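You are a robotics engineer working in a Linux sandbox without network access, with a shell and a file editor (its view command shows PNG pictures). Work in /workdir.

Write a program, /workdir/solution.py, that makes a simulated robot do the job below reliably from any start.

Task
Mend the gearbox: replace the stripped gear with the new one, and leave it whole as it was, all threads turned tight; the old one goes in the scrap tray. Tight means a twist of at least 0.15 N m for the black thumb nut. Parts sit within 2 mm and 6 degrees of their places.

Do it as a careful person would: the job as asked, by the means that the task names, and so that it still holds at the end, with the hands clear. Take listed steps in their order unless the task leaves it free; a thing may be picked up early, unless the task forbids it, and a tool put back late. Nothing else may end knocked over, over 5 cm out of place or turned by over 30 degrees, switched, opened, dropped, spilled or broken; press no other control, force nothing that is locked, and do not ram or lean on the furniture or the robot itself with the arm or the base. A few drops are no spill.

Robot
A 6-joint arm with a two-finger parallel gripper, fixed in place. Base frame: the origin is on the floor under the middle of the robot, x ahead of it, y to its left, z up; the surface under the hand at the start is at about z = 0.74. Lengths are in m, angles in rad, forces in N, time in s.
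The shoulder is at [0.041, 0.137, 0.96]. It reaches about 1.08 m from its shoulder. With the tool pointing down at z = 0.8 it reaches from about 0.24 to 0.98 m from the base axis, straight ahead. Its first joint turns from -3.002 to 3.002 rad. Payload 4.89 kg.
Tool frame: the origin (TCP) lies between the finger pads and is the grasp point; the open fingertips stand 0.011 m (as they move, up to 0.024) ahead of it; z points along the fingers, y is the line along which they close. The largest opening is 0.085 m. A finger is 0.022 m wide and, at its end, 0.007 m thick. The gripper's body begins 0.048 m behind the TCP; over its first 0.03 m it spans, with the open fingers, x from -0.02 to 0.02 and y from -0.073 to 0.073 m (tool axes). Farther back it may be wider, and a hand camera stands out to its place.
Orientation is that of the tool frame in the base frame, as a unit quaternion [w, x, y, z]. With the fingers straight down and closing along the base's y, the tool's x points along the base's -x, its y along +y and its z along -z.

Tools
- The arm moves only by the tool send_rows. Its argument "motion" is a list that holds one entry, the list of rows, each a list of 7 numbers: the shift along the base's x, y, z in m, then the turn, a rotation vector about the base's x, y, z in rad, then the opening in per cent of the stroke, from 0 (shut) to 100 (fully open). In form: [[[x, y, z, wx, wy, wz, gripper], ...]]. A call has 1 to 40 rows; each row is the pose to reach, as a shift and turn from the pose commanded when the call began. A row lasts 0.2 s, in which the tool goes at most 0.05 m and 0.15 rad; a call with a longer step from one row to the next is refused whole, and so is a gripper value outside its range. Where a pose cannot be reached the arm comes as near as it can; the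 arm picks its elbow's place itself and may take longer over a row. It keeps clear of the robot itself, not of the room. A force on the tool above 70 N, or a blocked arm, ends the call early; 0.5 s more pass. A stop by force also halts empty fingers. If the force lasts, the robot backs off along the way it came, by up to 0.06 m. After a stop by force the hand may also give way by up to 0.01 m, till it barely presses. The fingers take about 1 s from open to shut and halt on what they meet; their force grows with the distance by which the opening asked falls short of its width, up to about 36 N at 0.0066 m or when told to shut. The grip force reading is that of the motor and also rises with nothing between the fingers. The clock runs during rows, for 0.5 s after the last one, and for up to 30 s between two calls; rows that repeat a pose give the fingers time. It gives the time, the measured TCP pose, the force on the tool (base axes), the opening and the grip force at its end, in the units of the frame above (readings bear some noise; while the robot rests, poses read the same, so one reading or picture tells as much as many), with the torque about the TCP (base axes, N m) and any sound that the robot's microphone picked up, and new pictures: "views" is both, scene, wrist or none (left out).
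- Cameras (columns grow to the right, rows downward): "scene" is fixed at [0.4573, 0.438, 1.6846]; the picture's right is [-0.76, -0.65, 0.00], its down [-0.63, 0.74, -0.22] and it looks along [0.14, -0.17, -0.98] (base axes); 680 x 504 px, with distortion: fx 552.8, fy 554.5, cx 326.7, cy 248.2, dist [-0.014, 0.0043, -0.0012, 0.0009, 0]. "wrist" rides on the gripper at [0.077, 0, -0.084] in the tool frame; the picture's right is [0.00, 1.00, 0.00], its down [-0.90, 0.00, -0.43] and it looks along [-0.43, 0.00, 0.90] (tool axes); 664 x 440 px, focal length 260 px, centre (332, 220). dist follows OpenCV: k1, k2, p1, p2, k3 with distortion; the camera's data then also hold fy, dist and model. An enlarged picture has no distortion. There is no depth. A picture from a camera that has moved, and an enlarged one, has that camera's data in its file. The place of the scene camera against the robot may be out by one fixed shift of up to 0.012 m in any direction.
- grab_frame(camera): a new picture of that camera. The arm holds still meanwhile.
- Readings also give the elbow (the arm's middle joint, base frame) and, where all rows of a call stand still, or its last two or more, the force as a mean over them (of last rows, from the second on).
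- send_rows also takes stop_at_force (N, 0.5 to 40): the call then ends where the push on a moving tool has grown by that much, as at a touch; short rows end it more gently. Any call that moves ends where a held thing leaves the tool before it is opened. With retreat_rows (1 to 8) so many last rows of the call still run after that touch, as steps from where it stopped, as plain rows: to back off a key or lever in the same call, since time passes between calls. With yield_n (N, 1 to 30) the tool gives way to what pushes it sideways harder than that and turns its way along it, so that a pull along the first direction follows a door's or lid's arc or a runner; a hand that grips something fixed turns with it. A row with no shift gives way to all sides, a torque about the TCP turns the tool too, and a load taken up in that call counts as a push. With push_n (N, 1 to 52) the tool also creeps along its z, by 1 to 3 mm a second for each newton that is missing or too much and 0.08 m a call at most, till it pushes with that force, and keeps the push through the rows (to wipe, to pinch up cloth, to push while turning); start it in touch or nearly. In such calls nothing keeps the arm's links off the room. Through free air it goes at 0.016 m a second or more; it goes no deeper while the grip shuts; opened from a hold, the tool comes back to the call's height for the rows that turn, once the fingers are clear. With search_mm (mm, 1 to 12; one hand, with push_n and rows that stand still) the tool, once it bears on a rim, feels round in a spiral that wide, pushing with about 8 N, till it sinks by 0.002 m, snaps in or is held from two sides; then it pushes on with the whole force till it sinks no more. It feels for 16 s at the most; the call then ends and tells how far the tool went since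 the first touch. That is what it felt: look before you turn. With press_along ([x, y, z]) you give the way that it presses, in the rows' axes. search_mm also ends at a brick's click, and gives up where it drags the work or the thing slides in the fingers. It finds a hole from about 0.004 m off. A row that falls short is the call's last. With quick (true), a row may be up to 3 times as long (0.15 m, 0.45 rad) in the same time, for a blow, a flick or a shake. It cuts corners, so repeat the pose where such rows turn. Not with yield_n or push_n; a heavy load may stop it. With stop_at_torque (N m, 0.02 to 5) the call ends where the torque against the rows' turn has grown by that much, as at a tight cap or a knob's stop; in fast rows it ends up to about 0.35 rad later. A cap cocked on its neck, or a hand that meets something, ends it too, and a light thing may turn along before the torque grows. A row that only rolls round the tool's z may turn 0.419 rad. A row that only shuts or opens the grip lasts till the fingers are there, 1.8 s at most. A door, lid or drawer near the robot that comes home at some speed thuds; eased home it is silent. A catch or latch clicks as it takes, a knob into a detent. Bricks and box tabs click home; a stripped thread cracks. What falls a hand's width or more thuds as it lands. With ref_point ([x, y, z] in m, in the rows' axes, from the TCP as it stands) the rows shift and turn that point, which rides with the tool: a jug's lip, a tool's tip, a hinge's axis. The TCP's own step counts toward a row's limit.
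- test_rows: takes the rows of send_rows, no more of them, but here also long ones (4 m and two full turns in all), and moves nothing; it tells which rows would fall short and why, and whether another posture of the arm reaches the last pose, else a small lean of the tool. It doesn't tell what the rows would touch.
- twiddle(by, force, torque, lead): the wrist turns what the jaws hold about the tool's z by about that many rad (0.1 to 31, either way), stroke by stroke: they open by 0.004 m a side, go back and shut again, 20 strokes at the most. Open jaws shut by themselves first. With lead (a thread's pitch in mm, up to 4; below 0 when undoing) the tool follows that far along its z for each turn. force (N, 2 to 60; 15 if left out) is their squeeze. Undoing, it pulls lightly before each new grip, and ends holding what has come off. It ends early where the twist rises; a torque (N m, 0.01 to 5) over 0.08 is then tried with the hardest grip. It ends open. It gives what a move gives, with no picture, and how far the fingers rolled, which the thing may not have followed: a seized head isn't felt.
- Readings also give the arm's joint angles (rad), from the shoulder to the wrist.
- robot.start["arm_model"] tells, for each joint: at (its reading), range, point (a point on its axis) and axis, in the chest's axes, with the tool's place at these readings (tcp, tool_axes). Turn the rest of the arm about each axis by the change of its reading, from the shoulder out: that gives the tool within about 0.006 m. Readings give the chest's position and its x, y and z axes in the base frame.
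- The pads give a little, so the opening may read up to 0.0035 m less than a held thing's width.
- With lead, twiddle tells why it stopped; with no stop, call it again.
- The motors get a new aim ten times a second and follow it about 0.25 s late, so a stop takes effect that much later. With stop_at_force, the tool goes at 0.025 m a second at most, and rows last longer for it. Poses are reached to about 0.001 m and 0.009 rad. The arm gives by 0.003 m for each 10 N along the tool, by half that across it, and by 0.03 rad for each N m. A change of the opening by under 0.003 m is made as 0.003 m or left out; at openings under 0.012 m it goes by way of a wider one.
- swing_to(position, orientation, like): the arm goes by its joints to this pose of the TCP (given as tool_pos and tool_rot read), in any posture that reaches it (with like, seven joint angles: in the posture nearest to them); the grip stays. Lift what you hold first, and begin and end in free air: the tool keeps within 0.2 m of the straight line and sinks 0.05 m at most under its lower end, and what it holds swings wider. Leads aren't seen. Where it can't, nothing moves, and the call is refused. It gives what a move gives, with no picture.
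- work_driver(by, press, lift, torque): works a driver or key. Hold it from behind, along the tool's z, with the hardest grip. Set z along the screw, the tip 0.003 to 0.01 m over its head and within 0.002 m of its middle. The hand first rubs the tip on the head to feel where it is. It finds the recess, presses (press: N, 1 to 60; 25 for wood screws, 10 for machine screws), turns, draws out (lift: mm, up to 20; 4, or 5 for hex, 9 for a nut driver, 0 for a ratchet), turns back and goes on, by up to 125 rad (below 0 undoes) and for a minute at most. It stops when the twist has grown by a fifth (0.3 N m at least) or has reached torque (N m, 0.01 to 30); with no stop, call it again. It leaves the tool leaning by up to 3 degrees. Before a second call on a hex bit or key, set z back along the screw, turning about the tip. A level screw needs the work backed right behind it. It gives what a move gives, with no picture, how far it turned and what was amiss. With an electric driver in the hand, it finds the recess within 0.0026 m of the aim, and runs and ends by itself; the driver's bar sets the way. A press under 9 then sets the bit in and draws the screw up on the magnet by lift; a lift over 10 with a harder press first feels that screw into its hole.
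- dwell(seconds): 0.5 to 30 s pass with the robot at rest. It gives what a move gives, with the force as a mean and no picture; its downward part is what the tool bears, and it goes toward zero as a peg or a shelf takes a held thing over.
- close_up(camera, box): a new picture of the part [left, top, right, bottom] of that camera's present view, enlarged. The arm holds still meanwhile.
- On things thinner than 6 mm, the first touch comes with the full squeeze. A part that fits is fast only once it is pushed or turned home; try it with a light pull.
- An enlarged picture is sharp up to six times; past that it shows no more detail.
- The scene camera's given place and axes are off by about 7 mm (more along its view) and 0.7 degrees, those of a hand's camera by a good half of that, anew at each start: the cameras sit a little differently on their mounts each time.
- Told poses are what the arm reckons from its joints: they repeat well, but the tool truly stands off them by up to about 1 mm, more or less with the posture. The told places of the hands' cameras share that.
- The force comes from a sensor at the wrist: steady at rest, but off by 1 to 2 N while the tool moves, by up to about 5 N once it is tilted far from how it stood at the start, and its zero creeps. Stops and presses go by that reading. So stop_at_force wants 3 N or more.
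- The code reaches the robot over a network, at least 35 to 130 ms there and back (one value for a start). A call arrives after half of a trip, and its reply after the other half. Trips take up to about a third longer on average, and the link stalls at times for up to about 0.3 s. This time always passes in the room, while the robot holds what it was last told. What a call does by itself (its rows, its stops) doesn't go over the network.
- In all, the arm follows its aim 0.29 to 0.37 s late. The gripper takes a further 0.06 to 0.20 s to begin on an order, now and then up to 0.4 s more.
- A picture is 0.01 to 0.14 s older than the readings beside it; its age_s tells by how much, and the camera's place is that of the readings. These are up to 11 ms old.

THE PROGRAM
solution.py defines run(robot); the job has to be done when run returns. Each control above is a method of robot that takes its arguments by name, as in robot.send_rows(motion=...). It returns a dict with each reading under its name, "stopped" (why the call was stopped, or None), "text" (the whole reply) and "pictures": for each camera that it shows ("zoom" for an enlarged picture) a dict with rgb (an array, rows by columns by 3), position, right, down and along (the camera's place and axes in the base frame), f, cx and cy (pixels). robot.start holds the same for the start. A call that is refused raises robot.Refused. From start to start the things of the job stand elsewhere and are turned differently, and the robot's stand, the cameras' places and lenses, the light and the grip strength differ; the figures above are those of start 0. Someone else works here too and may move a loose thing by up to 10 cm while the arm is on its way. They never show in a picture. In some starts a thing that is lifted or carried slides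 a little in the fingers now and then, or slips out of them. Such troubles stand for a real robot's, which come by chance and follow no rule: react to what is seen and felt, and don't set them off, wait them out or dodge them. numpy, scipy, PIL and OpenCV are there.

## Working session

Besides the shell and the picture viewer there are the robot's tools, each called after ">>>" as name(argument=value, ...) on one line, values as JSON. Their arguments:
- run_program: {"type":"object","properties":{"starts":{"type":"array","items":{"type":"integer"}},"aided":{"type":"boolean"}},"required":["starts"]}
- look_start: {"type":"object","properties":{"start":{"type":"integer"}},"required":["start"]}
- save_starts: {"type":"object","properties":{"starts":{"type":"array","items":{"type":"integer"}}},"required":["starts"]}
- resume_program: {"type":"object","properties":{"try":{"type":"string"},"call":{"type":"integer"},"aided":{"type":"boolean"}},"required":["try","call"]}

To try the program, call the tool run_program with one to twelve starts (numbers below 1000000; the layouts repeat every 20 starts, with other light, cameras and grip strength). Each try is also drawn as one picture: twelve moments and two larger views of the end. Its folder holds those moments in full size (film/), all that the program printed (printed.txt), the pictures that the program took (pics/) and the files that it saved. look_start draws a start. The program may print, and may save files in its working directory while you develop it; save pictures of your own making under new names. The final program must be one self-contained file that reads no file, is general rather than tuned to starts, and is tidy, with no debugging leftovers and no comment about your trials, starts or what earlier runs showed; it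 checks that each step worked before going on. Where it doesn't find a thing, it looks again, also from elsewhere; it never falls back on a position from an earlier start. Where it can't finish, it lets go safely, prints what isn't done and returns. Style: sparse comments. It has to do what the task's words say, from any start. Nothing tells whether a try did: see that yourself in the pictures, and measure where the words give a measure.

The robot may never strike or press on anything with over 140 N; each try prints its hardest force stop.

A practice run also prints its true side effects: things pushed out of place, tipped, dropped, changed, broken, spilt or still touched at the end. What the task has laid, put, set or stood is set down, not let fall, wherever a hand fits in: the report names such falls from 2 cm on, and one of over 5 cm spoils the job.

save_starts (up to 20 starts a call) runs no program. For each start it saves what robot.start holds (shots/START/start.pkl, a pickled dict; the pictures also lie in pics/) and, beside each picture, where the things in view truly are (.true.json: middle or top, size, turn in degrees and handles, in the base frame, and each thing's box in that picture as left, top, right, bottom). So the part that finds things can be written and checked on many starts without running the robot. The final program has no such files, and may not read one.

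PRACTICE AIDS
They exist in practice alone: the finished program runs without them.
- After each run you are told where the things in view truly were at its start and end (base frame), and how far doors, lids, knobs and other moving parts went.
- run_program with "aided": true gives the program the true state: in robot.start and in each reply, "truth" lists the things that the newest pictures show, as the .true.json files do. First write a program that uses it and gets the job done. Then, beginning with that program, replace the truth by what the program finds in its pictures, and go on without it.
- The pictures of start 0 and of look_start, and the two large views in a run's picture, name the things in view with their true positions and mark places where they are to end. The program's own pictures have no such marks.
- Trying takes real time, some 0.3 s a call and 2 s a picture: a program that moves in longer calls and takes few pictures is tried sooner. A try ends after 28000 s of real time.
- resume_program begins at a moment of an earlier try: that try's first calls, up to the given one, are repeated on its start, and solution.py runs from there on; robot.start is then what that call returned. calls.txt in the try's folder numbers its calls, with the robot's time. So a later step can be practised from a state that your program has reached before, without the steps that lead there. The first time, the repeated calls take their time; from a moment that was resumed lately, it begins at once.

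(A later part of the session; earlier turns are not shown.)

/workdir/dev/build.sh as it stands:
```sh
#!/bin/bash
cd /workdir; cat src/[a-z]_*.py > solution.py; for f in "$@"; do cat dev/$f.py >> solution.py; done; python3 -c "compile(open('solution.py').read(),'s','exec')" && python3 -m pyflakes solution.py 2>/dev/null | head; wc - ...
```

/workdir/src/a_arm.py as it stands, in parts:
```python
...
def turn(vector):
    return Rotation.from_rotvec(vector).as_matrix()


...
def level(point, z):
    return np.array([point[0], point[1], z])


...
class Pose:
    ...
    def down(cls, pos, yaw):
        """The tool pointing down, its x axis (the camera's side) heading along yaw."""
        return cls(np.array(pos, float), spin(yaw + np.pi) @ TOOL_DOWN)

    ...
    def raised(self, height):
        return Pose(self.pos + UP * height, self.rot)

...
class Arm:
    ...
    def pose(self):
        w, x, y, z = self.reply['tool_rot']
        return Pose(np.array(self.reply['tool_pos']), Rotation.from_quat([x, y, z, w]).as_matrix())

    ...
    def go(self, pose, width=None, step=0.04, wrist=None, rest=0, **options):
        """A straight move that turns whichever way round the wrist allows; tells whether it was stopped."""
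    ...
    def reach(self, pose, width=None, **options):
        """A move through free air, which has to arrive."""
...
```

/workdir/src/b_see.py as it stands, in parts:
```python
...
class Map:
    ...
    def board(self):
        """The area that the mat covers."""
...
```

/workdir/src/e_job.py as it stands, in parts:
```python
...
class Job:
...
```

View /tmp/m.png

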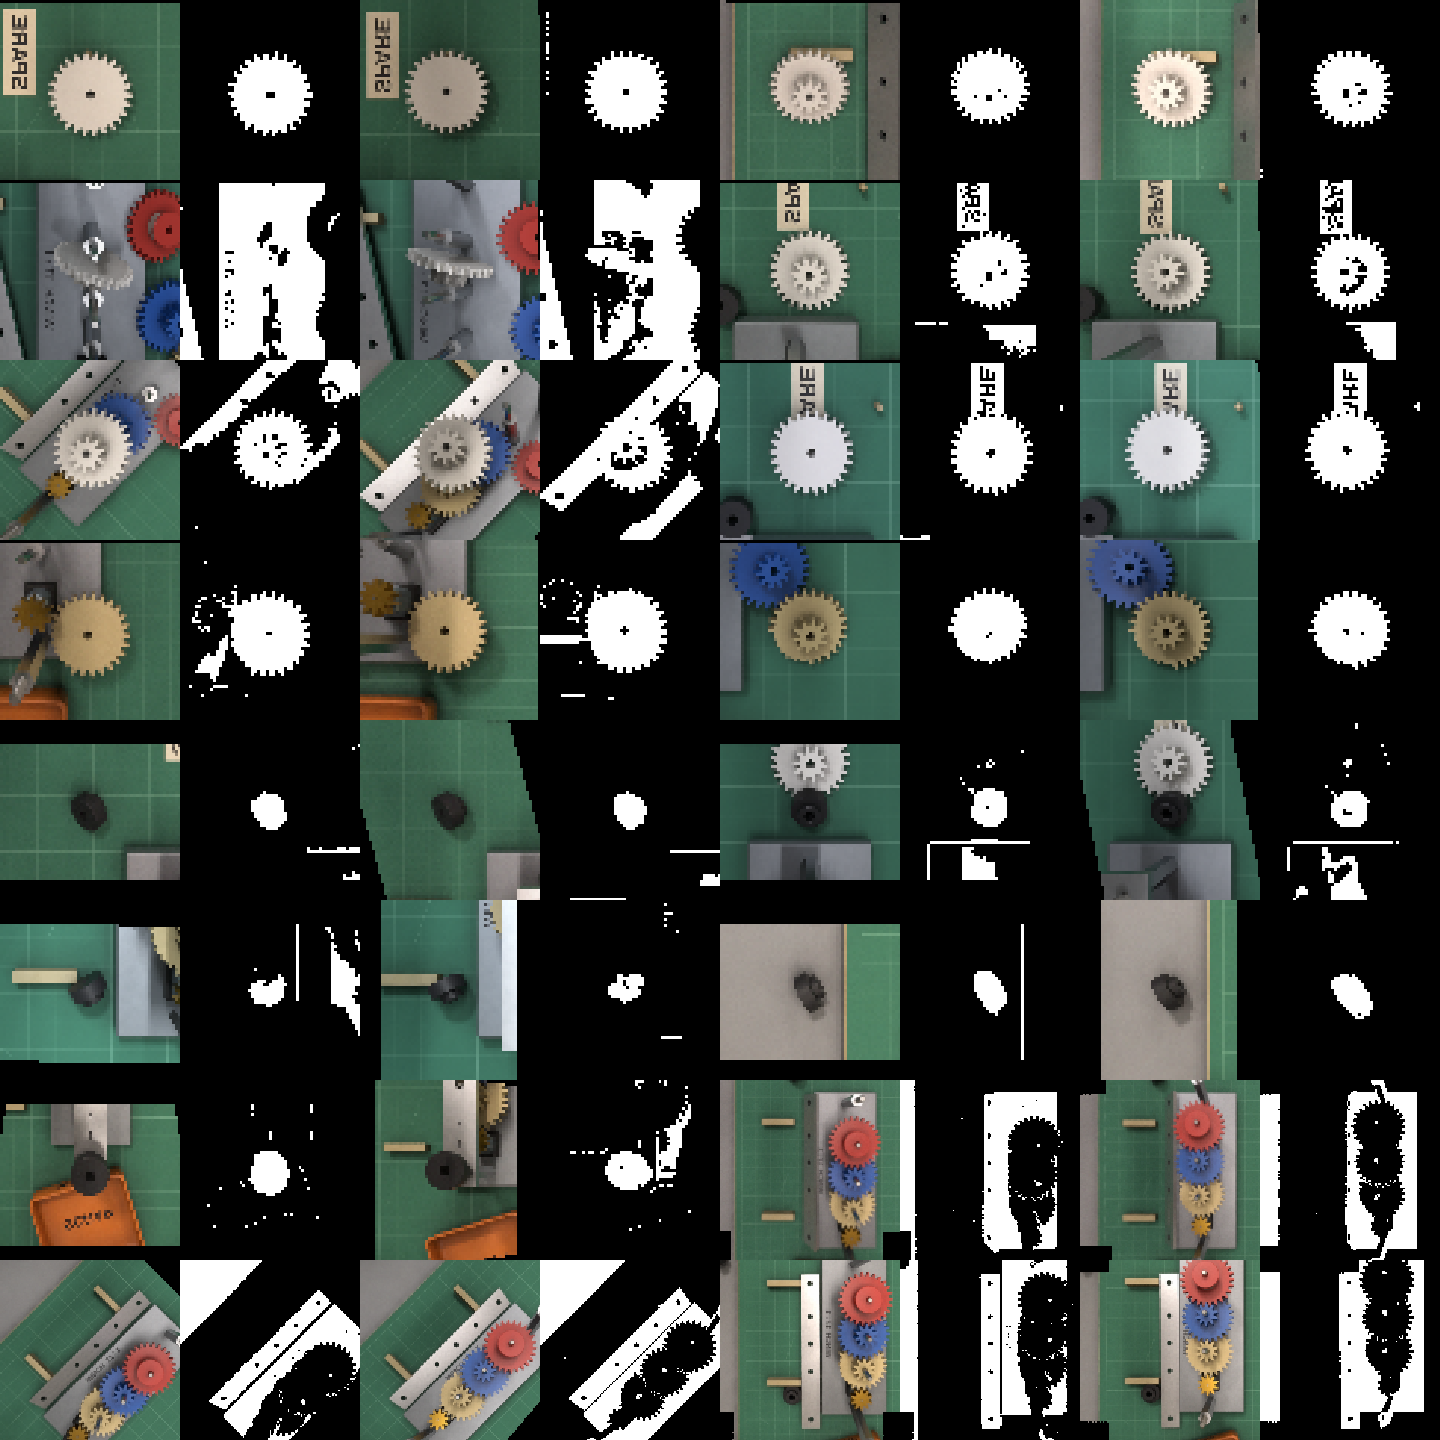

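```bash
cd /workdir && grep -h -B3 -A3 "left the tool" runs/015*/log.txt | cut -c1-200 | head -20; cat > dev/probe.py <<'E'

def _probe(self):
    arm = self.arm
    p = self.frame([0.17, -0.1, 0])
    for deg, w in ((55, 0.069), (65, 0.069), (75, 0.069), (65, 0.036), (-30, 0.055), (-40, 0.055), (-50, 0.055), (-60, 0.055)):
        yaw = self.frame.yaw + np.pi * (deg > 0)
        up = Pose.down(level(p, self.travel), yaw)
        arm.reach(up, w)
        tool = Pose(up.pos, up.rot @ turn([0, np.radians(deg), 0]))
        arm.reach(tool, rest=2)
        arm.go(tool.raised(-0.14), step=0.005, stop_at_force=5)
        r = arm.reply
        print(deg, w, 'tcp height', round((arm.pose.pos[2] - self.board.pos[2]) * 1e3, 1), r['joint angles'][-3:], (r['stopped'] or '')[:50], r['wrist_torque'], r['contact_force'])
        self.robot.grab_frame(camera='scene')
        arm.reach(tool); arm.reach(up)
Job.steps = lambda self: [('f', self.find_gearbox), ('p', partial(_probe, self))]
E
dev/build.sh hook probe
```

```text
[124 234s]   rows 9 [-0.0, 0.1, -43.0] -0.0 45 {'stop_at_force': 8} -> [0.6163, 0.3996, 0.8408] [1.1, 0.3, 0.6] 0.0 0.0383 -1.14  
[125 236s]   rows 1 [0.0, 0.0, 0.0] 0.0 0 {} -> [0.6163, 0.3995, 0.8409] [1.2, 0.3, 0.6] 0.01 0.0241 -1.14  
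[125 236s] >> lift top bar
[126 239s]   rows 9 [0.0, 0.0, 43.0] 0.0 0 {'stop_at_force': 12} -> [0.6164, 0.3997, 0.884] [0.2, -0.1, 0.2] -0.01 0.0 -1.14 stopped in row 9: the held thing left the tool; the commanded pose is now t
[127 240s]   rows 1 [0.0, 0.0, 0.0] 0.0 0 {} -> [0.6164, 0.3997, 0.8839] [0.2, 0.0, 0.2] -0.01 0.0 -1.14  
[127 240s] SKIP top bar slipped out of the fingers
[128 242s]   rows 1 [0.0, 0.0, 0.0] 0.0 100 {} -> [0.6164, 0.3997, 0.8839] [0.4, 0.0, 0.1] -0.01 0.0853 -1.14  
1251 solution.py
```

>>> run_program(starts=[2])

```text
start 2: the program ran to its end; ended at 123 s after 71 calls; force stops 0; side effects: none; picture: runs/016_start2/film.png
truly, at the start (base frame, m): new gear middle [0.58, 0.076, 0.757], turned 70.0 degrees; blue gear middle [0.617, 0.29, 0.806], turned -90.0 degrees; red drum gear middle [0.617, 0.254, 0.813], turned -90.0 degrees; top bar middle [0.617, 0.3, 0.824], turned -90.0 degrees; black thumb nut middle [0.617, 0.39, 0.834], turned -90.0 degrees; black thumb nut middle [0.617, 0.21, 0.834], turned -90.0 degrees; stripped gear middle [0.618, 0.327, 0.799], turned -90.0 degrees; scrap top [0.588, 0.477, 0.753], turned -88.0 degrees; teal club t-shirt middle [0.619, -0.231, 0.772], its own corners (two of the hem, then the upper outer ends) [[0.615, -0.152, 0.741], [0.623, -0.224, 0.741], [0.521, -0.28, 0.741], [0.696, -0.176, 0.741]], the middle of its top edge [0.597, -0.315, 0.745], 20% lying open
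truly, at the end (base frame, m): new gear middle [0.58, 0.076, 0.757], turned 70.0 degrees; blue gear middle [0.617, 0.29, 0.806], turned -90.0 degrees; red drum gear middle [0.617, 0.254, 0.813], turned -90.0 degrees; top bar middle [0.617, 0.3, 0.824], turned -90.0 degrees; black thumb nut middle [0.617, 0.39, 0.834], turned -90.0 degrees; black thumb nut middle [0.617, 0.21, 0.834], turned -90.0 degrees; stripped gear middle [0.618, 0.327, 0.799], turned -90.0 degrees; scrap top [0.588, 0.477, 0.753], turned -88.0 degrees; motor pinion middle [0.617, 0.363, 0.794], turned to 0.0 degrees (shut 0.0, open 360.0); gearbox frame middle [0.617, 0.3, 0.793], turned -90.0 degrees; gearbox project board middle [0.632, 0.3, 0.75], turned -90.0 degrees; scrap tray middle [0.588, 0.477, 0.759], turned -88.0 degrees; gearbox leaflet middle [0.9, 0.3, 0.873], turned -90.0 degrees
truly, parts that move: motor pinion turns from 0 (shut) to 360 (open) degrees: -0 at the start, -0 to -0 on the way, 0 at the end
55 0.069 tcp height 18.6 [2.234, 0.738, 0.885] stopped in row 26: the force on the tool changed b [0.12, -0.18, -0.23] [-1.9, 2.1, 0.5]
65 0.069 tcp height 17.2 [2.011, 0.644, 0.679] stopped in row 26: the force on the tool changed b [0.35, -0.23, -0.35] [-2.5, 1.7, -1.3]
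75 0.069 tcp height 29.7 [1.707, 0.576, 0.436] stopped in row 24: the force on the tool changed b [0.48, -0.15, -0.39] [-2.5, 3.5, -3.9]
65 0.036 tcp height 19.7 [2.005, 0.641, 0.668] stopped in row 25: the force on the tool changed b [0.4, -0.15, -0.36] [-2.3, 2.6, -1.9]
-30 0.055 tcp height 22.6 [2.539, 1.07, -1.887] stopped in row 25: the force on the tool changed b [-0.09, -0.14, -0.08] [-1.6, 1.2, 2.3]
-40 0.055 tcp height 22.4 [2.442, 0.922, -2.019] stopped in row 26: the force on the tool changed b [0.03, -0.32, -0.22] [-3.0, 0.7, 1.7]
-50 0.055 tcp height 21.2 [2.307, 0.796, -2.173] stopped in row 25: the force on the tool changed b [0.03, -0.19, -0.12] [-1.6, 2.1, 1.2]
-60 0.055 tcp height 33.0 [2.093, 0.686, -2.353] stopped in row 23: the force on the tool changed b [0.18, -0.17, -0.3] [-2.0, 1.7, -1.9]
The gearbox is mended.
```

```bash
cd /workdir; cat dev/build.sh; ls dev src; wc -l src/*; cat src/a_arm.py
```

```text
#!/bin/bash
cd /workdir; cat src/[a-z]_*.py > solution.py; for f in "$@"; do cat dev/$f.py >> solution.py; done; python3 -c "compile(open('solution.py').read(),'s','exec')" && python3 -m pyflakes solution.py 2>/dev/null | head; wc -l solution.py
dev:
base.py
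build.sh
c1.py
dd.py
drop.py
e1.py
e2.py
e3.py
e4.py
e5.py
e6.py
e7.py
e8.py
hook.py
lib.py
m.py
probe.py
t1.py
t2.py
t3.py
t4.py
t5.py
t6.py
t7.py
t8.py
t9.py

src:
a_arm.py
b_see.py
c_parts.py
d_eye.py
e_job.py
  218 src/a_arm.py
  257 src/b_see.py
   94 src/c_parts.py
   80 src/d_eye.py
  531 src/e_job.py
 1180 total
"""Replaces the stripped gear of the gearbox and puts the gearbox together again."""
from contextlib import suppress
from dataclasses import dataclass, field, replace
from functools import partial
from itertools import chain, islice

import cv2
import numpy as np
from scipy import ndimage
from scipy.optimize import least_squares
from scipy.spatial.transform import Rotation

UP = np.array([0.0, 0.0, 1.0])
TOOL_DOWN = np.diag([-1.0, 1.0, -1.0])
STROKE = 0.085
WRIST_RANGE = 2.8
ARM_SPAN, WRIST_OFFSET, HAND_LENGTH = 0.807, 0.11, 0.242
BOARD_LEVEL = 0.749


class Failed(Exception):
    """A step did not work out."""


class Slipped(Failed):
    """The held part has left the fingers."""


class Askew(Failed):
    """The held part has shifted too far to be measured."""


def turn(vector):
    return Rotation.from_rotvec(vector).as_matrix()


def spin(angle):
    return turn(UP * angle)


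def wrap(angle, period=2 * np.pi):
    return (angle + period / 2) % period - period / 2


def heading(vector):
    return np.arctan2(vector[1], vector[0])


def level(point, z):
    return np.array([point[0], point[1], z])


def gap(a, b):
    return float(np.hypot(a[0] - b[0], a[1] - b[1]))


def tip_reach(width):
    """How far the fingertips stand ahead of the TCP at this opening."""
    return float(np.interp(width, [0, 0.024, 0.04, 0.055, 0.07, 0.085],
                           [0.024, 0.0238, 0.0223, 0.02, 0.0161, 0.0108]))


@dataclass
class Pose:
    pos: np.ndarray
    rot: np.ndarray

    @classmethod
    def flat(cls, pos, yaw=0.0):
        return cls(np.array(pos, float), spin(yaw))

    @classmethod
    def down(cls, pos, yaw):
        """The tool pointing down, its x axis (the camera's side) heading along yaw."""
        return cls(np.array(pos, float), spin(yaw + np.pi) @ TOOL_DOWN)

    @property
    def yaw(self):
        return heading(self.rot[:, 0])

    @property
    def tilt(self):
        return float(np.arccos(np.clip(self.rot[2, 2], -1, 1)))

    def __call__(self, points):
        return np.asarray(points, float) @ self.rot.T + self.pos

    def __mul__(self, other):
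        return Pose(self(other.pos), self.rot @ other.rot)

    def inverse(self):
        return Pose(-self.pos @ self.rot, self.rot.T)

    def at(self, z):
        return Pose(level(self.pos, z), self.rot)

    def raised(self, height):
        return Pose(self.pos + UP * height, self.rot)

    def turned(self, yaw):
        return Pose(self.pos, self.rot @ spin(yaw))

    def nudged(self, step):
        """Shifted by step[:3] and turned about its origin by step[3:], in the parent's axes."""
        return Pose(self.pos + step[:3], turn(step[3:]) @ self.rot)


class Arm:
    """Moves the tool to absolute poses and keeps track of the pose last commanded."""

    def __init__(self, robot):
        self.robot = robot
        self.reply = robot.start
        self.shoulder = np.add(robot.start['chest position'], robot.start['arm_model']['point'][0])
        self.aim = self.pose
        self.adrift = False
        self.opening = min(self.width, STROKE)
        self.load = 0.0

    @property
    def pose(self):
        w, x, y, z = self.reply['tool_rot']
        return Pose(np.array(self.reply['tool_pos']), Rotation.from_quat([x, y, z, w]).as_matrix())

    @property
    def width(self):
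        return self.reply['grip_width']

    @property
    def wrist(self):
        return self.reply['joint angles'][-1]

    @property
    def twist(self):
        return self.reply['wrist_torque'][2]

    def wrist_for(self, pose):
        """The wrist angle that the arm would take at this pose."""
        swing = wrap(heading(pose.pos) - heading(self.aim.pos))
        return wrap(self.wrist + swing - (pose.yaw - self.aim.yaw))

    def wound(self, point, wrist):
        """The tool pointing down at this point with the wrist at this angle."""
        return Pose.down(point, self.wrist_for(Pose.down(point, 0)) - wrist)

    def eased(self, pose):
        """This pose, turned as far as the wrist's range demands."""
        return self.wound(pose.pos, np.clip(self.wrist_for(pose), -WRIST_RANGE, WRIST_RANGE))

    def leaned(self, pose, pivot):
        """This pose, leaned outwards about the pivot as far as the arm's length demands."""
        axis = spin(heading(pose.pos - self.shoulder)) @ [0, -1, 0]
        for angle in np.arange(0, 0.6, 0.02):
            lean = turn(axis * angle)
            leaned = Pose(pivot + lean @ (pose.pos - pivot), lean @ pose.rot)
            wrist = leaned([0, 0, -HAND_LENGTH])
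            if np.hypot(gap(wrist, self.shoulder) - WRIST_OFFSET, wrist[2] - self.shoulder[2]) < ARM_SPAN:
                break
        return leaned

    def send(self, rows, **options):
        """Runs rows of (shift, turn, opening) and tells whether they were stopped early."""
        motion = [[float(v) for v in (*shift, *rotation, min(100, 100 * width / STROKE))]
                  for shift, rotation, width in rows]
        self.reply = self.robot.send_rows(motion=[motion], **options)
        shift, rotation, self.opening = rows[-1]
        stopped = bool(self.reply['stopped'])
        share = (self.pose.pos - self.aim.pos) @ shift / max(shift @ shift, 1e-9) if stopped else 1
        self.aim = self.aim.nudged(share * np.r_[shift, rotation])
        if 'push_n' in options or stopped and 'stop_at_force' not in options or 'out of reach' in self.reply['text']:
            self.aim, self.adrift = self.pose, True
        if self.width < self.load - 0.003:
            self.fingers(0)
            if self.width < 0.004:
                raise Slipped('slipped out of the fingers')
            self.load = self.width
        return stopped

    def go(self, pose, width=None, step=0.04, wrist=None, rest=0, **options):
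        """A straight move that turns whichever way round the wrist allows; tells whether it was stopped."""
        width = self.opening if width is None else width
        shift = pose.pos - self.aim.pos
        swing = wrap(heading(pose.pos) - heading(self.aim.pos))
        roll = self.wrist + swing - (self.wrist_for(pose) if wrist is None else wrist)
        rotation = Rotation.from_matrix(pose.rot @ self.aim.rot.T).as_rotvec()
        if abs(roll - rotation[2]) > np.pi:
            rotation *= 1 - 2 * np.pi / np.linalg.norm(rotation)
        angle = np.linalg.norm(rotation)
        swift = not self.load and not options
        count = int(max(1, np.ceil(np.linalg.norm(shift) / step), np.ceil(angle / (0.4 if swift else 0.145))))
        if count + rest > 40:
            middle = self.aim.nudged(np.r_[shift, rotation] / 2)
            return self.go(middle, width, step, **options) or self.go(pose, width, step, wrist, rest, **options)
        if angle > 0.146 * count:
            options = {'quick': True}
        shares = [min(1, (k + 1) / count) for k in range(count + rest)]
        stopped = self.send([(shift * s, rotation * s, width) for s in shares], **options)
        if not stopped and np.linalg.norm(self.reply['contact_force']) < 5:
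            slack = Rotation.from_matrix(self.pose.rot @ self.aim.rot.T).as_rotvec()
            self.aim = self.aim.nudged((1 if self.adrift else 0.3) * np.r_[self.pose.pos - self.aim.pos, slack])
            self.adrift = False
        return stopped

    def reach(self, pose, width=None, **options):
        """A move through free air, which has to arrive."""
        pose = self.leaned(pose, level(pose.pos, BOARD_LEVEL))
        for _ in range(3):
            self.go(pose, width, **options)
            if np.linalg.norm(self.pose.pos - pose.pos) < 0.004:
                return
        raise Failed('the arm is held up')

    def stay(self, rows=1, **options):
        return self.send([(np.zeros(3), np.zeros(3), self.opening)] * rows, **options)

    def fingers(self, width):
        self.opening, self.load = width, 0.0
        self.stay()
```

```bash
cd /workdir; cat src/b_see.py src/c_parts.py
```

```text
# ---------------------------------------------------------------- pictures and edges

def greenness(rgb):
    return (2 * rgb[..., 1] - rgb[..., 0] - rgb[..., 2]) / (rgb.sum(-1) + 12)


# Edge channels, scaled so that a clear edge is a step of about 1. Single ones fall outwards.
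CHANNELS = {
    'colour': lambda rgb: rgb / 80,
    'bright': lambda rgb: rgb.mean(-1, keepdims=True) / 50,
    'dark': lambda rgb: -rgb.mean(-1, keepdims=True) / 45,
    'off mat': lambda rgb: -greenness(rgb)[..., None] / 0.22,
}


class Picture:
    def __init__(self, data):
        self.rgb = cv2.GaussianBlur(data['rgb'].astype(np.float32), (0, 0), 0.6)
        axes = np.c_[data['right'], data['down'], data['along']]
        self.told = Pose(np.array(data['position']), Rotation.from_matrix(axes).as_matrix())
        self.camera = self.told
        self.f = data['f']
        self.centre = np.array([data['cx'], data['cy']]) - 0.5

    def rays(self, points):
        local = (points - self.camera.pos) @ self.camera.rot
        return local / np.maximum(local[..., 2:], 1e-3)

    def project(self, points):
        return np.clip(self.rays(points)[..., :2] * self.f + self.centre, -2e4, 2e4).astype(np.float32)

    def sample(self, points):
        """The colours at these points in space; NaN where they can't be seen."""
        pixels = self.project(points).reshape(-1, points.shape[-2], 2)
        return cv2.remap(self.rgb, pixels, None, cv2.INTER_LINEAR, borderValue=(np.nan,) * 3).reshape(points.shape)

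    def blank(self):
        return np.zeros(self.rgb.shape[:2], np.uint8)

    def hide(self, corners):
        hull = cv2.convexHull(np.round(self.project(corners)).astype(np.int32))
        self.rgb[cv2.fillConvexPoly(self.blank(), hull, 1) > 0] = np.nan


@dataclass
class Outline:
    """Points on level edges of a thing, with their outward normals, in the thing's own frame."""
    points: np.ndarray
    normals: np.ndarray
    channel: str

    @classmethod
    def around(cls, corners, levels, channel, spacing=1.0):
        """The corners run counterclockwise."""
        points, normals = [], []
        for a, b in zip(corners, np.roll(corners, -1, 0)):
            count = max(1, round(gap(a, b) / spacing))
            points += [level(a + (b - a) * (k + 0.5) / count, z) for k in range(count) for z in levels]
            normals += [np.array([b[1] - a[1], a[0] - b[0], 0]) / gap(a, b)] * (count * len(levels))
        return cls(np.array(points), np.array(normals), channel)

    def only(self, keep):
        return Outline(self.points[keep], self.normals[keep], self.channel)


@dataclass
class Shape:
    """A prism whose rim shows against the background, and further edges on top of it."""
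    corners: np.ndarray
    bottom: float
    top: float
    rim: Outline
    marks: list = field(default_factory=list)

    def slices(self, count=9):
        return [np.c_[self.corners, np.full(len(self.corners), z)]
                for z in np.linspace(self.bottom, self.top, count)]

    def outlines(self, pose, picture):
        covered = picture.blank()
        for corners in self.slices():
            cv2.fillPoly(covered, [np.round(picture.project(pose(corners)) * 16).astype(np.int32)], 1, shift=4)
        pixel = np.linalg.norm(pose.pos - picture.camera.pos) / picture.f
        beyond = picture.project(pose(self.rim.points + 2.2 * pixel * self.rim.normals))
        bare = cv2.remap(covered, beyond[None], None, cv2.INTER_NEAREST)[0] == 0
        facing = ((pose.inverse()(picture.camera.pos) - self.rim.points) * self.rim.normals).sum(1) > 0
        return [self.rim.only(bare & (facing == (self.rim.points[:, 2] < self.top))), *self.marks]


def rectangle(length, width, at=0.0):
    return np.array([[1, 1], [-1, 1], [-1, -1], [1, -1]]) * [length / 2, width / 2] + [at, 0]


def ring(radius, count=32, at=0.0):
    angles = np.arange(count) * 2 * np.pi / count
    return np.c_[at + radius * np.cos(angles), radius * np.sin(angles)]


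def cogs(count, profile, phase=0.0):
    """A toothed wheel; profile lists (radius, half thickness) from root to tip."""
    tooth = [(r, -t) for r, t in profile] + list(profile[::-1])
    tooth = np.array([[np.sqrt(r * r - t * t), t, 0] for r, t in tooth])
    return np.vstack([tooth @ spin(2 * np.pi * (k + phase) / count).T for k in range(count)])[:, :2]


def block(x, y, z):
    return np.array([[a, b, c] for a in x for b in y for c in z])


def span(reach, step):
    count = round(reach / step)
    return np.arange(-count, count + 1) * step


def strength(change):
    return change[..., 0] if change.shape[-1] == 1 else np.linalg.norm(change, axis=-1)


def best_pose(picture, outlines, poses, shifts, blur):
    """Of these poses, each with every shift, the one whose outlines lie on the clearest edges."""
    scores = np.zeros((len(poses), len(shifts)))
    for row, pose in zip(scores, poses):
        for outline in (o for o in outlines if len(o.points)):
            inner, outer = (CHANNELS[outline.channel](picture.sample(
                pose(outline.points + side * blur * outline.normals) + shifts[:, None])) for side in (-1, 1))
            row += np.nan_to_num(np.clip(strength(inner - outer), -0.6, 0.6)).sum(1)
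    pose, shift = np.unravel_index(np.argmax(scores), scores.shape)
    return Pose(poses[pose].pos + shifts[shift], poses[pose].rot)


@dataclass
class Edges:
    """The edges found in a picture near a thing's outlines."""
    picture: Picture
    points: np.ndarray
    normals: np.ndarray
    rays: np.ndarray
    sought: int

    @classmethod
    def find(cls, picture, outlines, pose, reach):
        pixel = np.linalg.norm(pose.pos - picture.camera.pos) / picture.f
        step = pixel / 2
        offsets = span(reach + 4 * pixel, step)
        found, sought = [np.zeros((3, 0, 3))], 0
        for outline in (o for o in outlines if len(o.points)):
            lines = pose(outline.points[:, None] + offsets[:, None] * outline.normals[:, None])
            values = CHANNELS[outline.channel](picture.sample(lines))
            slope = strength(-ndimage.gaussian_filter1d(values, 2, 1, order=1, truncate=3))[:, 6:-6] * 8
            seen = np.isfinite(slope).all(1)
            sought += seen.sum()
            slope = np.nan_to_num(slope)
            peak = np.argmax(slope * (1 - 0.3 * (offsets[6:-6] / offsets[-7]) ** 2), 1)
            rows, inside = np.arange(len(peak)), np.clip(peak, 1, slope.shape[1] - 2)
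            a, b, c = (slope[rows, inside + k] for k in (-1, 0, 1))
            offset = offsets[inside + 6] + step * np.clip((a - c) / np.minimum(2 * (a - 2 * b + c), -1e-6), -1, 1)
            good = seen & (peak == inside) & (b > 0.2)
            points, normals = outline.points[good], outline.normals[good]
            found.append((points, normals, picture.rays(pose(points + offset[good, None] * normals))))
        return cls(picture, *(np.vstack(part) for part in zip(*found)), sought)

    def misfit(self, pose, camera=None):
        """How far each edge lies outside the outline, in mm."""
        eye = pose.inverse() * (camera or self.picture.camera)
        rays = self.rays @ eye.rot.T
        hits = eye.pos + rays * ((self.points[:, 2] - eye.pos[2]) / rays[:, 2])[:, None]
        return 1e3 * ((hits - self.points) * self.normals).sum(1)

    def support(self, pose):
        """The share of the visible outline that lies on an edge."""
        pixel = 1e3 * np.linalg.norm(pose.pos - self.picture.camera.pos) / self.picture.f
        return float((np.abs(self.misfit(pose)) < 0.25 + 0.4 * pixel).sum() / max(self.sought, 30))


def softened(misfit, scale):
    return misfit / (1 + (misfit / scale) ** 2) ** 0.4


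def fit(picture, shape, pose, slack, reaches, axes=np.eye(3)):
    """Refines a pose on the edges. slack: how far it may move along and turn about the axes."""
    start, step = pose, np.zeros(6)

    def moved(step):
        return start.nudged(((step * slack).reshape(2, 3) @ axes.T).ravel())

    for reach in reaches:
        edges = Edges.find(picture, shape.outlines(pose, picture), pose, reach)
        step = least_squares(lambda s: np.r_[softened(edges.misfit(moved(s)), 300 * reach), 0.4 * s], step).x
        pose = moved(step)
    return pose, edges


class Map:
    """A picture laid flat on a level plane and sorted by colour."""
    STEP = 0.002

    def __init__(self, picture, centre, reach):
        line = span(reach, self.STEP)
        self.centre, self.reach = np.array(centre), line[-1]
        self.points = self.centre + np.stack(np.meshgrid(line, line, [0]), -1)[:, :, 0]
        rgb = picture.sample(self.points)
        self.seen = np.isfinite(rgb).all(-1)
        hue, richness, value = cv2.split(cv2.cvtColor(np.nan_to_num(rgb), cv2.COLOR_RGB2HSV))

        def tinted(middle, spread, least):
            return (np.abs(wrap(hue - middle, 360)) < spread) & (richness > least)

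        mat = tinted(148, 27, 0.2)
        value = value / (np.median(value[mat]) if mat.any() else 110)
        self.masks = {
            'mat': mat,
            'off mat': self.seen & ~mat,
            'red': tinted(0, 13, 0.3),
            'orange': tinted(22, 12, 0.55),
            'tan': tinted(38, 16, 0.2) & (richness < 0.55),
            'blue': tinted(220, 22, 0.3),
            'white': (richness < 0.22) & (value > 1.25),
            'grey': (richness < 0.22) & (value > 0.7),
            'black': self.seen & ~mat & (richness < 0.4) & (value < 0.85),
        }

    def board(self):
        """The area that the mat covers."""
        solid = cv2.morphologyEx(self.masks['mat'].astype(np.uint8), cv2.MORPH_OPEN, np.ones((5, 5), np.uint8))
        labels, count = ndimage.label(solid)
        sizes = np.bincount(labels.ravel())[1:]
        if not count:
            return solid > 0
        pixels = cv2.findNonZero(np.isin(labels, 1 + np.flatnonzero(sizes > 0.2 * sizes.max())).astype(np.uint8))
        return cv2.fillConvexPoly(np.zeros_like(solid), cv2.convexHull(pixels), 1) > 0

    def read(self, image, points):
        columns, rows = ((np.asarray(points)[..., :2] - self.centre[:2] + self.reach) / self.STEP).T
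        return ndimage.map_coordinates(image.astype(float), [rows, columns], order=1).T

    def matches(self, colour, patches, yaws=(0.0,), least=0.5):
        """The poses on the board at which these patches, but not their surroundings, have the colour; best first."""
        half = int(max(np.linalg.norm(p, axis=1).max() for p in patches) / self.STEP) + 8
        mask, scores = self.masks[colour].astype(np.float32), []
        for yaw in yaws:
            inside = np.zeros((2 * half + 1,) * 2, np.uint8)
            for patch in patches:
                pixels = patch @ spin(yaw)[:2, :2].T / self.STEP + half
                cv2.fillPoly(inside, [np.round(pixels * 16).astype(np.int32)], 1, shift=4)
            away = ndimage.distance_transform_edt(inside == 0)
            band = (away > 1.5) & (away < 6)
            scores.append(cv2.filter2D(mask, -1, inside / inside.sum() - band / band.sum(),
                                       borderType=cv2.BORDER_CONSTANT))
        score, turns = np.max(scores, 0) * self.board(), np.argmax(scores, 0)
        found = []
        while len(found) < 3 and score.max() > least:
            peak = np.unravel_index(np.argmax(score), score.shape)
            found.append(Pose.flat(self.points[peak], yaws[turns[peak]]))
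            score[np.linalg.norm(self.points - self.points[peak], axis=-1) < half * self.STEP] = 0
        return found


# ---------------------------------------------------------------- the gearbox
# Its frame has its origin on the board under its middle, x along the bar towards the red gear.

STUDS = (0.09, -0.09)
SHAFTS = (-0.0265, 0.01, 0.0465)
GEAR_SEATS = (0.042, 0.049, 0.056)
BAR_SEAT, NUT_SEAT, SHAFT_TIP, STUD_TIP = 0.073, 0.078, 0.077, 0.089
REST_TOP, TRAY_FLOOR, TRAY_RIM = 0.0085, 0.004, 0.02
DISC_PITCH, PINION_PITCH = 2 * np.pi / 26, 2 * np.pi / 10
THREAD_PITCH, THREAD_LENGTH = 0.001, 0.006

PLATE = rectangle(0.21, 0.084)
BAR = rectangle(0.204, 0.024)
TRAY = rectangle(0.1, 0.09)
RESTS = [rectangle(0.007, 0.044, at) for at in (-0.065, 0.065)]
DISC = cogs(26, [(0.0231, 0.00135), (0.0249, 0.0013), (0.0264, 0.0009), (0.02762, 0.00038)], phase=0.5)
PINION = cogs(10, [(0.0075, 0.0014), (0.0093, 0.0015), (0.0107, 0.001), (0.0118, 0.0003)])
KNURL = ring(0.01235, 48)


def hole(radius, z, at=0.0):
    return Outline.around(ring(radius, 16, at), [z], 'dark')


def bar_holes(z):
    return [hole(0.0029, z, at) for at in SHAFTS]


def gear_shape(crown):
    marks = [Outline.around(crown, [0.016], 'bright'), hole(0.00285, 0.016)]
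    return Shape(DISC, 0, 0.0055, Outline.around(DISC, [0, 0.0055], 'colour'), marks)


def gearbox_shape():
    sides = Outline.around(rectangle(0.13, 0.024), [NUT_SEAT], 'bright', 0.004)
    return replace(FRAME, marks=[sides.only(sides.normals[:, 0] == 0), *bar_holes(NUT_SEAT)])


FRAME = Shape(PLATE, 0, 0.0112, Outline.around(PLATE, [0.0112], 'off mat', 0.0025))
GEARBOX = gearbox_shape()
COMPOUND_GEAR = gear_shape(PINION)
DRUM_GEAR = gear_shape(ring(0.0128))
NUT = Shape(KNURL, 0.0053, 0.0135, Outline.around(KNURL, [0.0053, 0.0135], 'colour'), [hole(0.0033, 0.014)])
TOP_BAR = Shape(BAR, 0, 0.005, Outline.around(BAR, [0, 0.005], 'colour', 0.003),
                bar_holes(0.005) + [hole(0.0033, 0.005, at) for at in STUDS])


@dataclass(eq=False)
class Part:
    name: str
    colour: str
    shape: Shape
    patch: np.ndarray       # what shows of it from above
    place: Pose             # in the gearbox
    tip: float              # the height at which it meets its shaft or stud
    period: float           # the turn after which its rim looks the same
    grips: np.ndarray       # the tool's headings that suit it
    lift: float             # of the TCP over its foot
    width: float
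    opening: float
    mounted: bool = True
    pose: Pose = None       # where it last was
    grip: Pose = None       # how it sits in the tool
    phase: float = 0.0      # its turn in the gearbox

    @property
    def radius(self):
        return np.linalg.norm(self.shape.corners, axis=1).max()

    @property
    def hull(self):
        low, high = self.shape.corners.min(0) - 0.001, self.shape.corners.max(0) + 0.001
        rim = rectangle(*(high - low)) if self.shape is TOP_BAR else ring(high.max() + 0.001, 12)
        return np.array([level(p, z) for p in rim for z in (0, self.shape.top + 0.002)])


def gear(name, colour, stage, **state):
    common = name, colour
    seat = ring(0.024), Pose.flat([SHAFTS[stage], 0, GEAR_SEATS[stage]]), SHAFT_TIP, DISC_PITCH
    if stage == 2:
        return Part(*common, DRUM_GEAR, *seat, (np.arange(26) + 0.5) * DISC_PITCH, 0.021, 0.055, 0.069, **state)
    return Part(*common, COMPOUND_GEAR, *seat, np.arange(10) * PINION_PITCH, 0.0315, 0.0225, 0.032, **state)


def nut(name, stud):
    return Part(name, 'black', NUT, ring(0.011), Pose.flat([stud, 0, NUT_SEAT]), STUD_TIP, 0,
                np.arange(24) * np.pi / 12, 0.0265, 0.0244, 0.036)


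def top_bar():
    return Part('top bar', 'grey', TOP_BAR, BAR, Pose.flat([0, 0, BAR_SEAT]), STUD_TIP, np.pi,
                np.array([0, np.pi]), 0.019, 0.024, 0.038)
```

```bash
cd /workdir; cat src/d_eye.py
```

```text
# ---------------------------------------------------------------- the hand camera

class Eye:
    def __init__(self, robot, arm):
        self.robot, self.arm = robot, arm
        self.whole = Picture(robot.start['pictures']['wrist'])
        self.mount = arm.pose.inverse() * self.whole.told
        self.correction = Pose.flat([0, 0, 0])

    def look(self, points=None):
        """A picture enlarged on these points, with the hand blanked out."""
        size = np.array(self.whole.rgb.shape[1::-1])
        low, high = np.zeros(2), size
        if points is not None:
            self.whole.camera = self.arm.pose * self.mount * self.correction
            pixels = np.clip(self.whole.project(points), 0, size)
            low, high = pixels.min(0), pixels.max(0)
        half = size / 2 * np.clip(((high - low) / size).max(), 1 / 6, 1)
        middle = np.clip((low + high) / 2, half, size - half)
        box = [int(round(v)) for v in (*(middle - half), *(middle + half))]
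        picture = Picture(self.robot.close_up(camera='wrist', box=box)['pictures']['zoom'])
        # The tool's position is told more truly than the camera's.
        picture.told.pos = self.arm.pose.pos - picture.told.rot @ self.mount.inverse().pos
        picture.camera = picture.told * self.correction
        self.hide_hand(picture)
        return picture

    def hide_hand(self, picture):
        tool, half, tip = self.arm.pose, self.arm.width / 2, tip_reach(self.arm.width)
        finger = np.vstack([block((-0.012, 0.012), (half - 0.0005, half + 0.009), (tip + 0.0005, tip - 0.04)),
                            block((-0.015, 0.015), (half + 0.016,), (tip - 0.008,)),
                            block((-0.02, 0.02), (half + 0.008, 0.078), (-0.04, -0.065))])
        for corners in (finger, finger * [1, -1, 1], block((-0.02, 0.035), (-0.05, 0.05), (-0.052, -0.07))):
            picture.hide(tool(corners))

    def calibrate(self, views, frame):
        """Finds the camera's true place on the hand from the gearbox's edges in several views."""
        def unpack(step):
            return Pose(step[:3], turn(step[3:6])), frame * Pose.flat([step[6], step[7], 0], step[8])

        def misfit(step):
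            correction, pose = unpack(step)
            gaps = np.concatenate([e.misfit(pose, e.picture.told * correction) for e in views])
            return np.r_[softened(gaps, 0.3), 30 * step[:6]]

        step = np.zeros(9)
        for reach in (0.002, 0.001, 0.0007):
            step = least_squares(misfit, step, x_scale=0.001).x
            self.correction, pose = unpack(step)
            for view in views:
                view.picture.camera = view.picture.told * self.correction
            views = [Edges.find(e.picture, GEARBOX.outlines(pose, e.picture), pose, reach) for e in views]
        return pose, views


LYING = [0.005, 0.005, 0, 0, 0, 0.1]
LEANING = [0.005, 0.005, 0.01, 0.15, 0.15, 0.1]
HELD = [0.005, 0.0005, 0.003, 0.003, 0.04, 0.1]


def recognise(picture, part, guess, shifts, slack, leans=((0, 0, 0),), heading=None):
    """The pose of a part near a guess, and how well the picture bears it out.

    Shifts, leans and slack go by the axes of the heading, or else of the guess."""
    shape, toothed = part.shape, part.period == DISC_PITCH
    axes = spin(guess.yaw if heading is None else heading)
    turns = span(0.12, 0.035) if toothed else span(0.04, 0.02) if part.period else (0.0,)
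    poses = [Pose(guess.pos, turn(axes @ lean) @ guess.rot @ spin(yaw)) for lean in leans for yaw in turns]
    outlines = shape.outlines(guess, picture)
    pose = best_pose(picture, outlines[:1] if toothed else outlines, poses, shifts @ axes.T, 0.0007)
    slack = np.array(slack) * [1, 1, 1, 1, 1, part.period > 0]
    pose, _ = fit(picture, shape, pose, slack, (0.0012, 0.0008), axes)
    if shape is COMPOUND_GEAR or shape is TOP_BAR:
        turns = span(np.pi / 2 - 0.1, DISC_PITCH) if toothed else (0, np.pi)
        poses = [Pose(pose.pos, pose.rot @ spin(yaw)) for yaw in turns]
        pose = best_pose(picture, shape.marks, poses, np.zeros((1, 3)), 0.0004)
    pose, edges = fit(picture, shape, pose, slack, (0.0008, 0.0005), axes)
    return pose, edges.support(pose)
```

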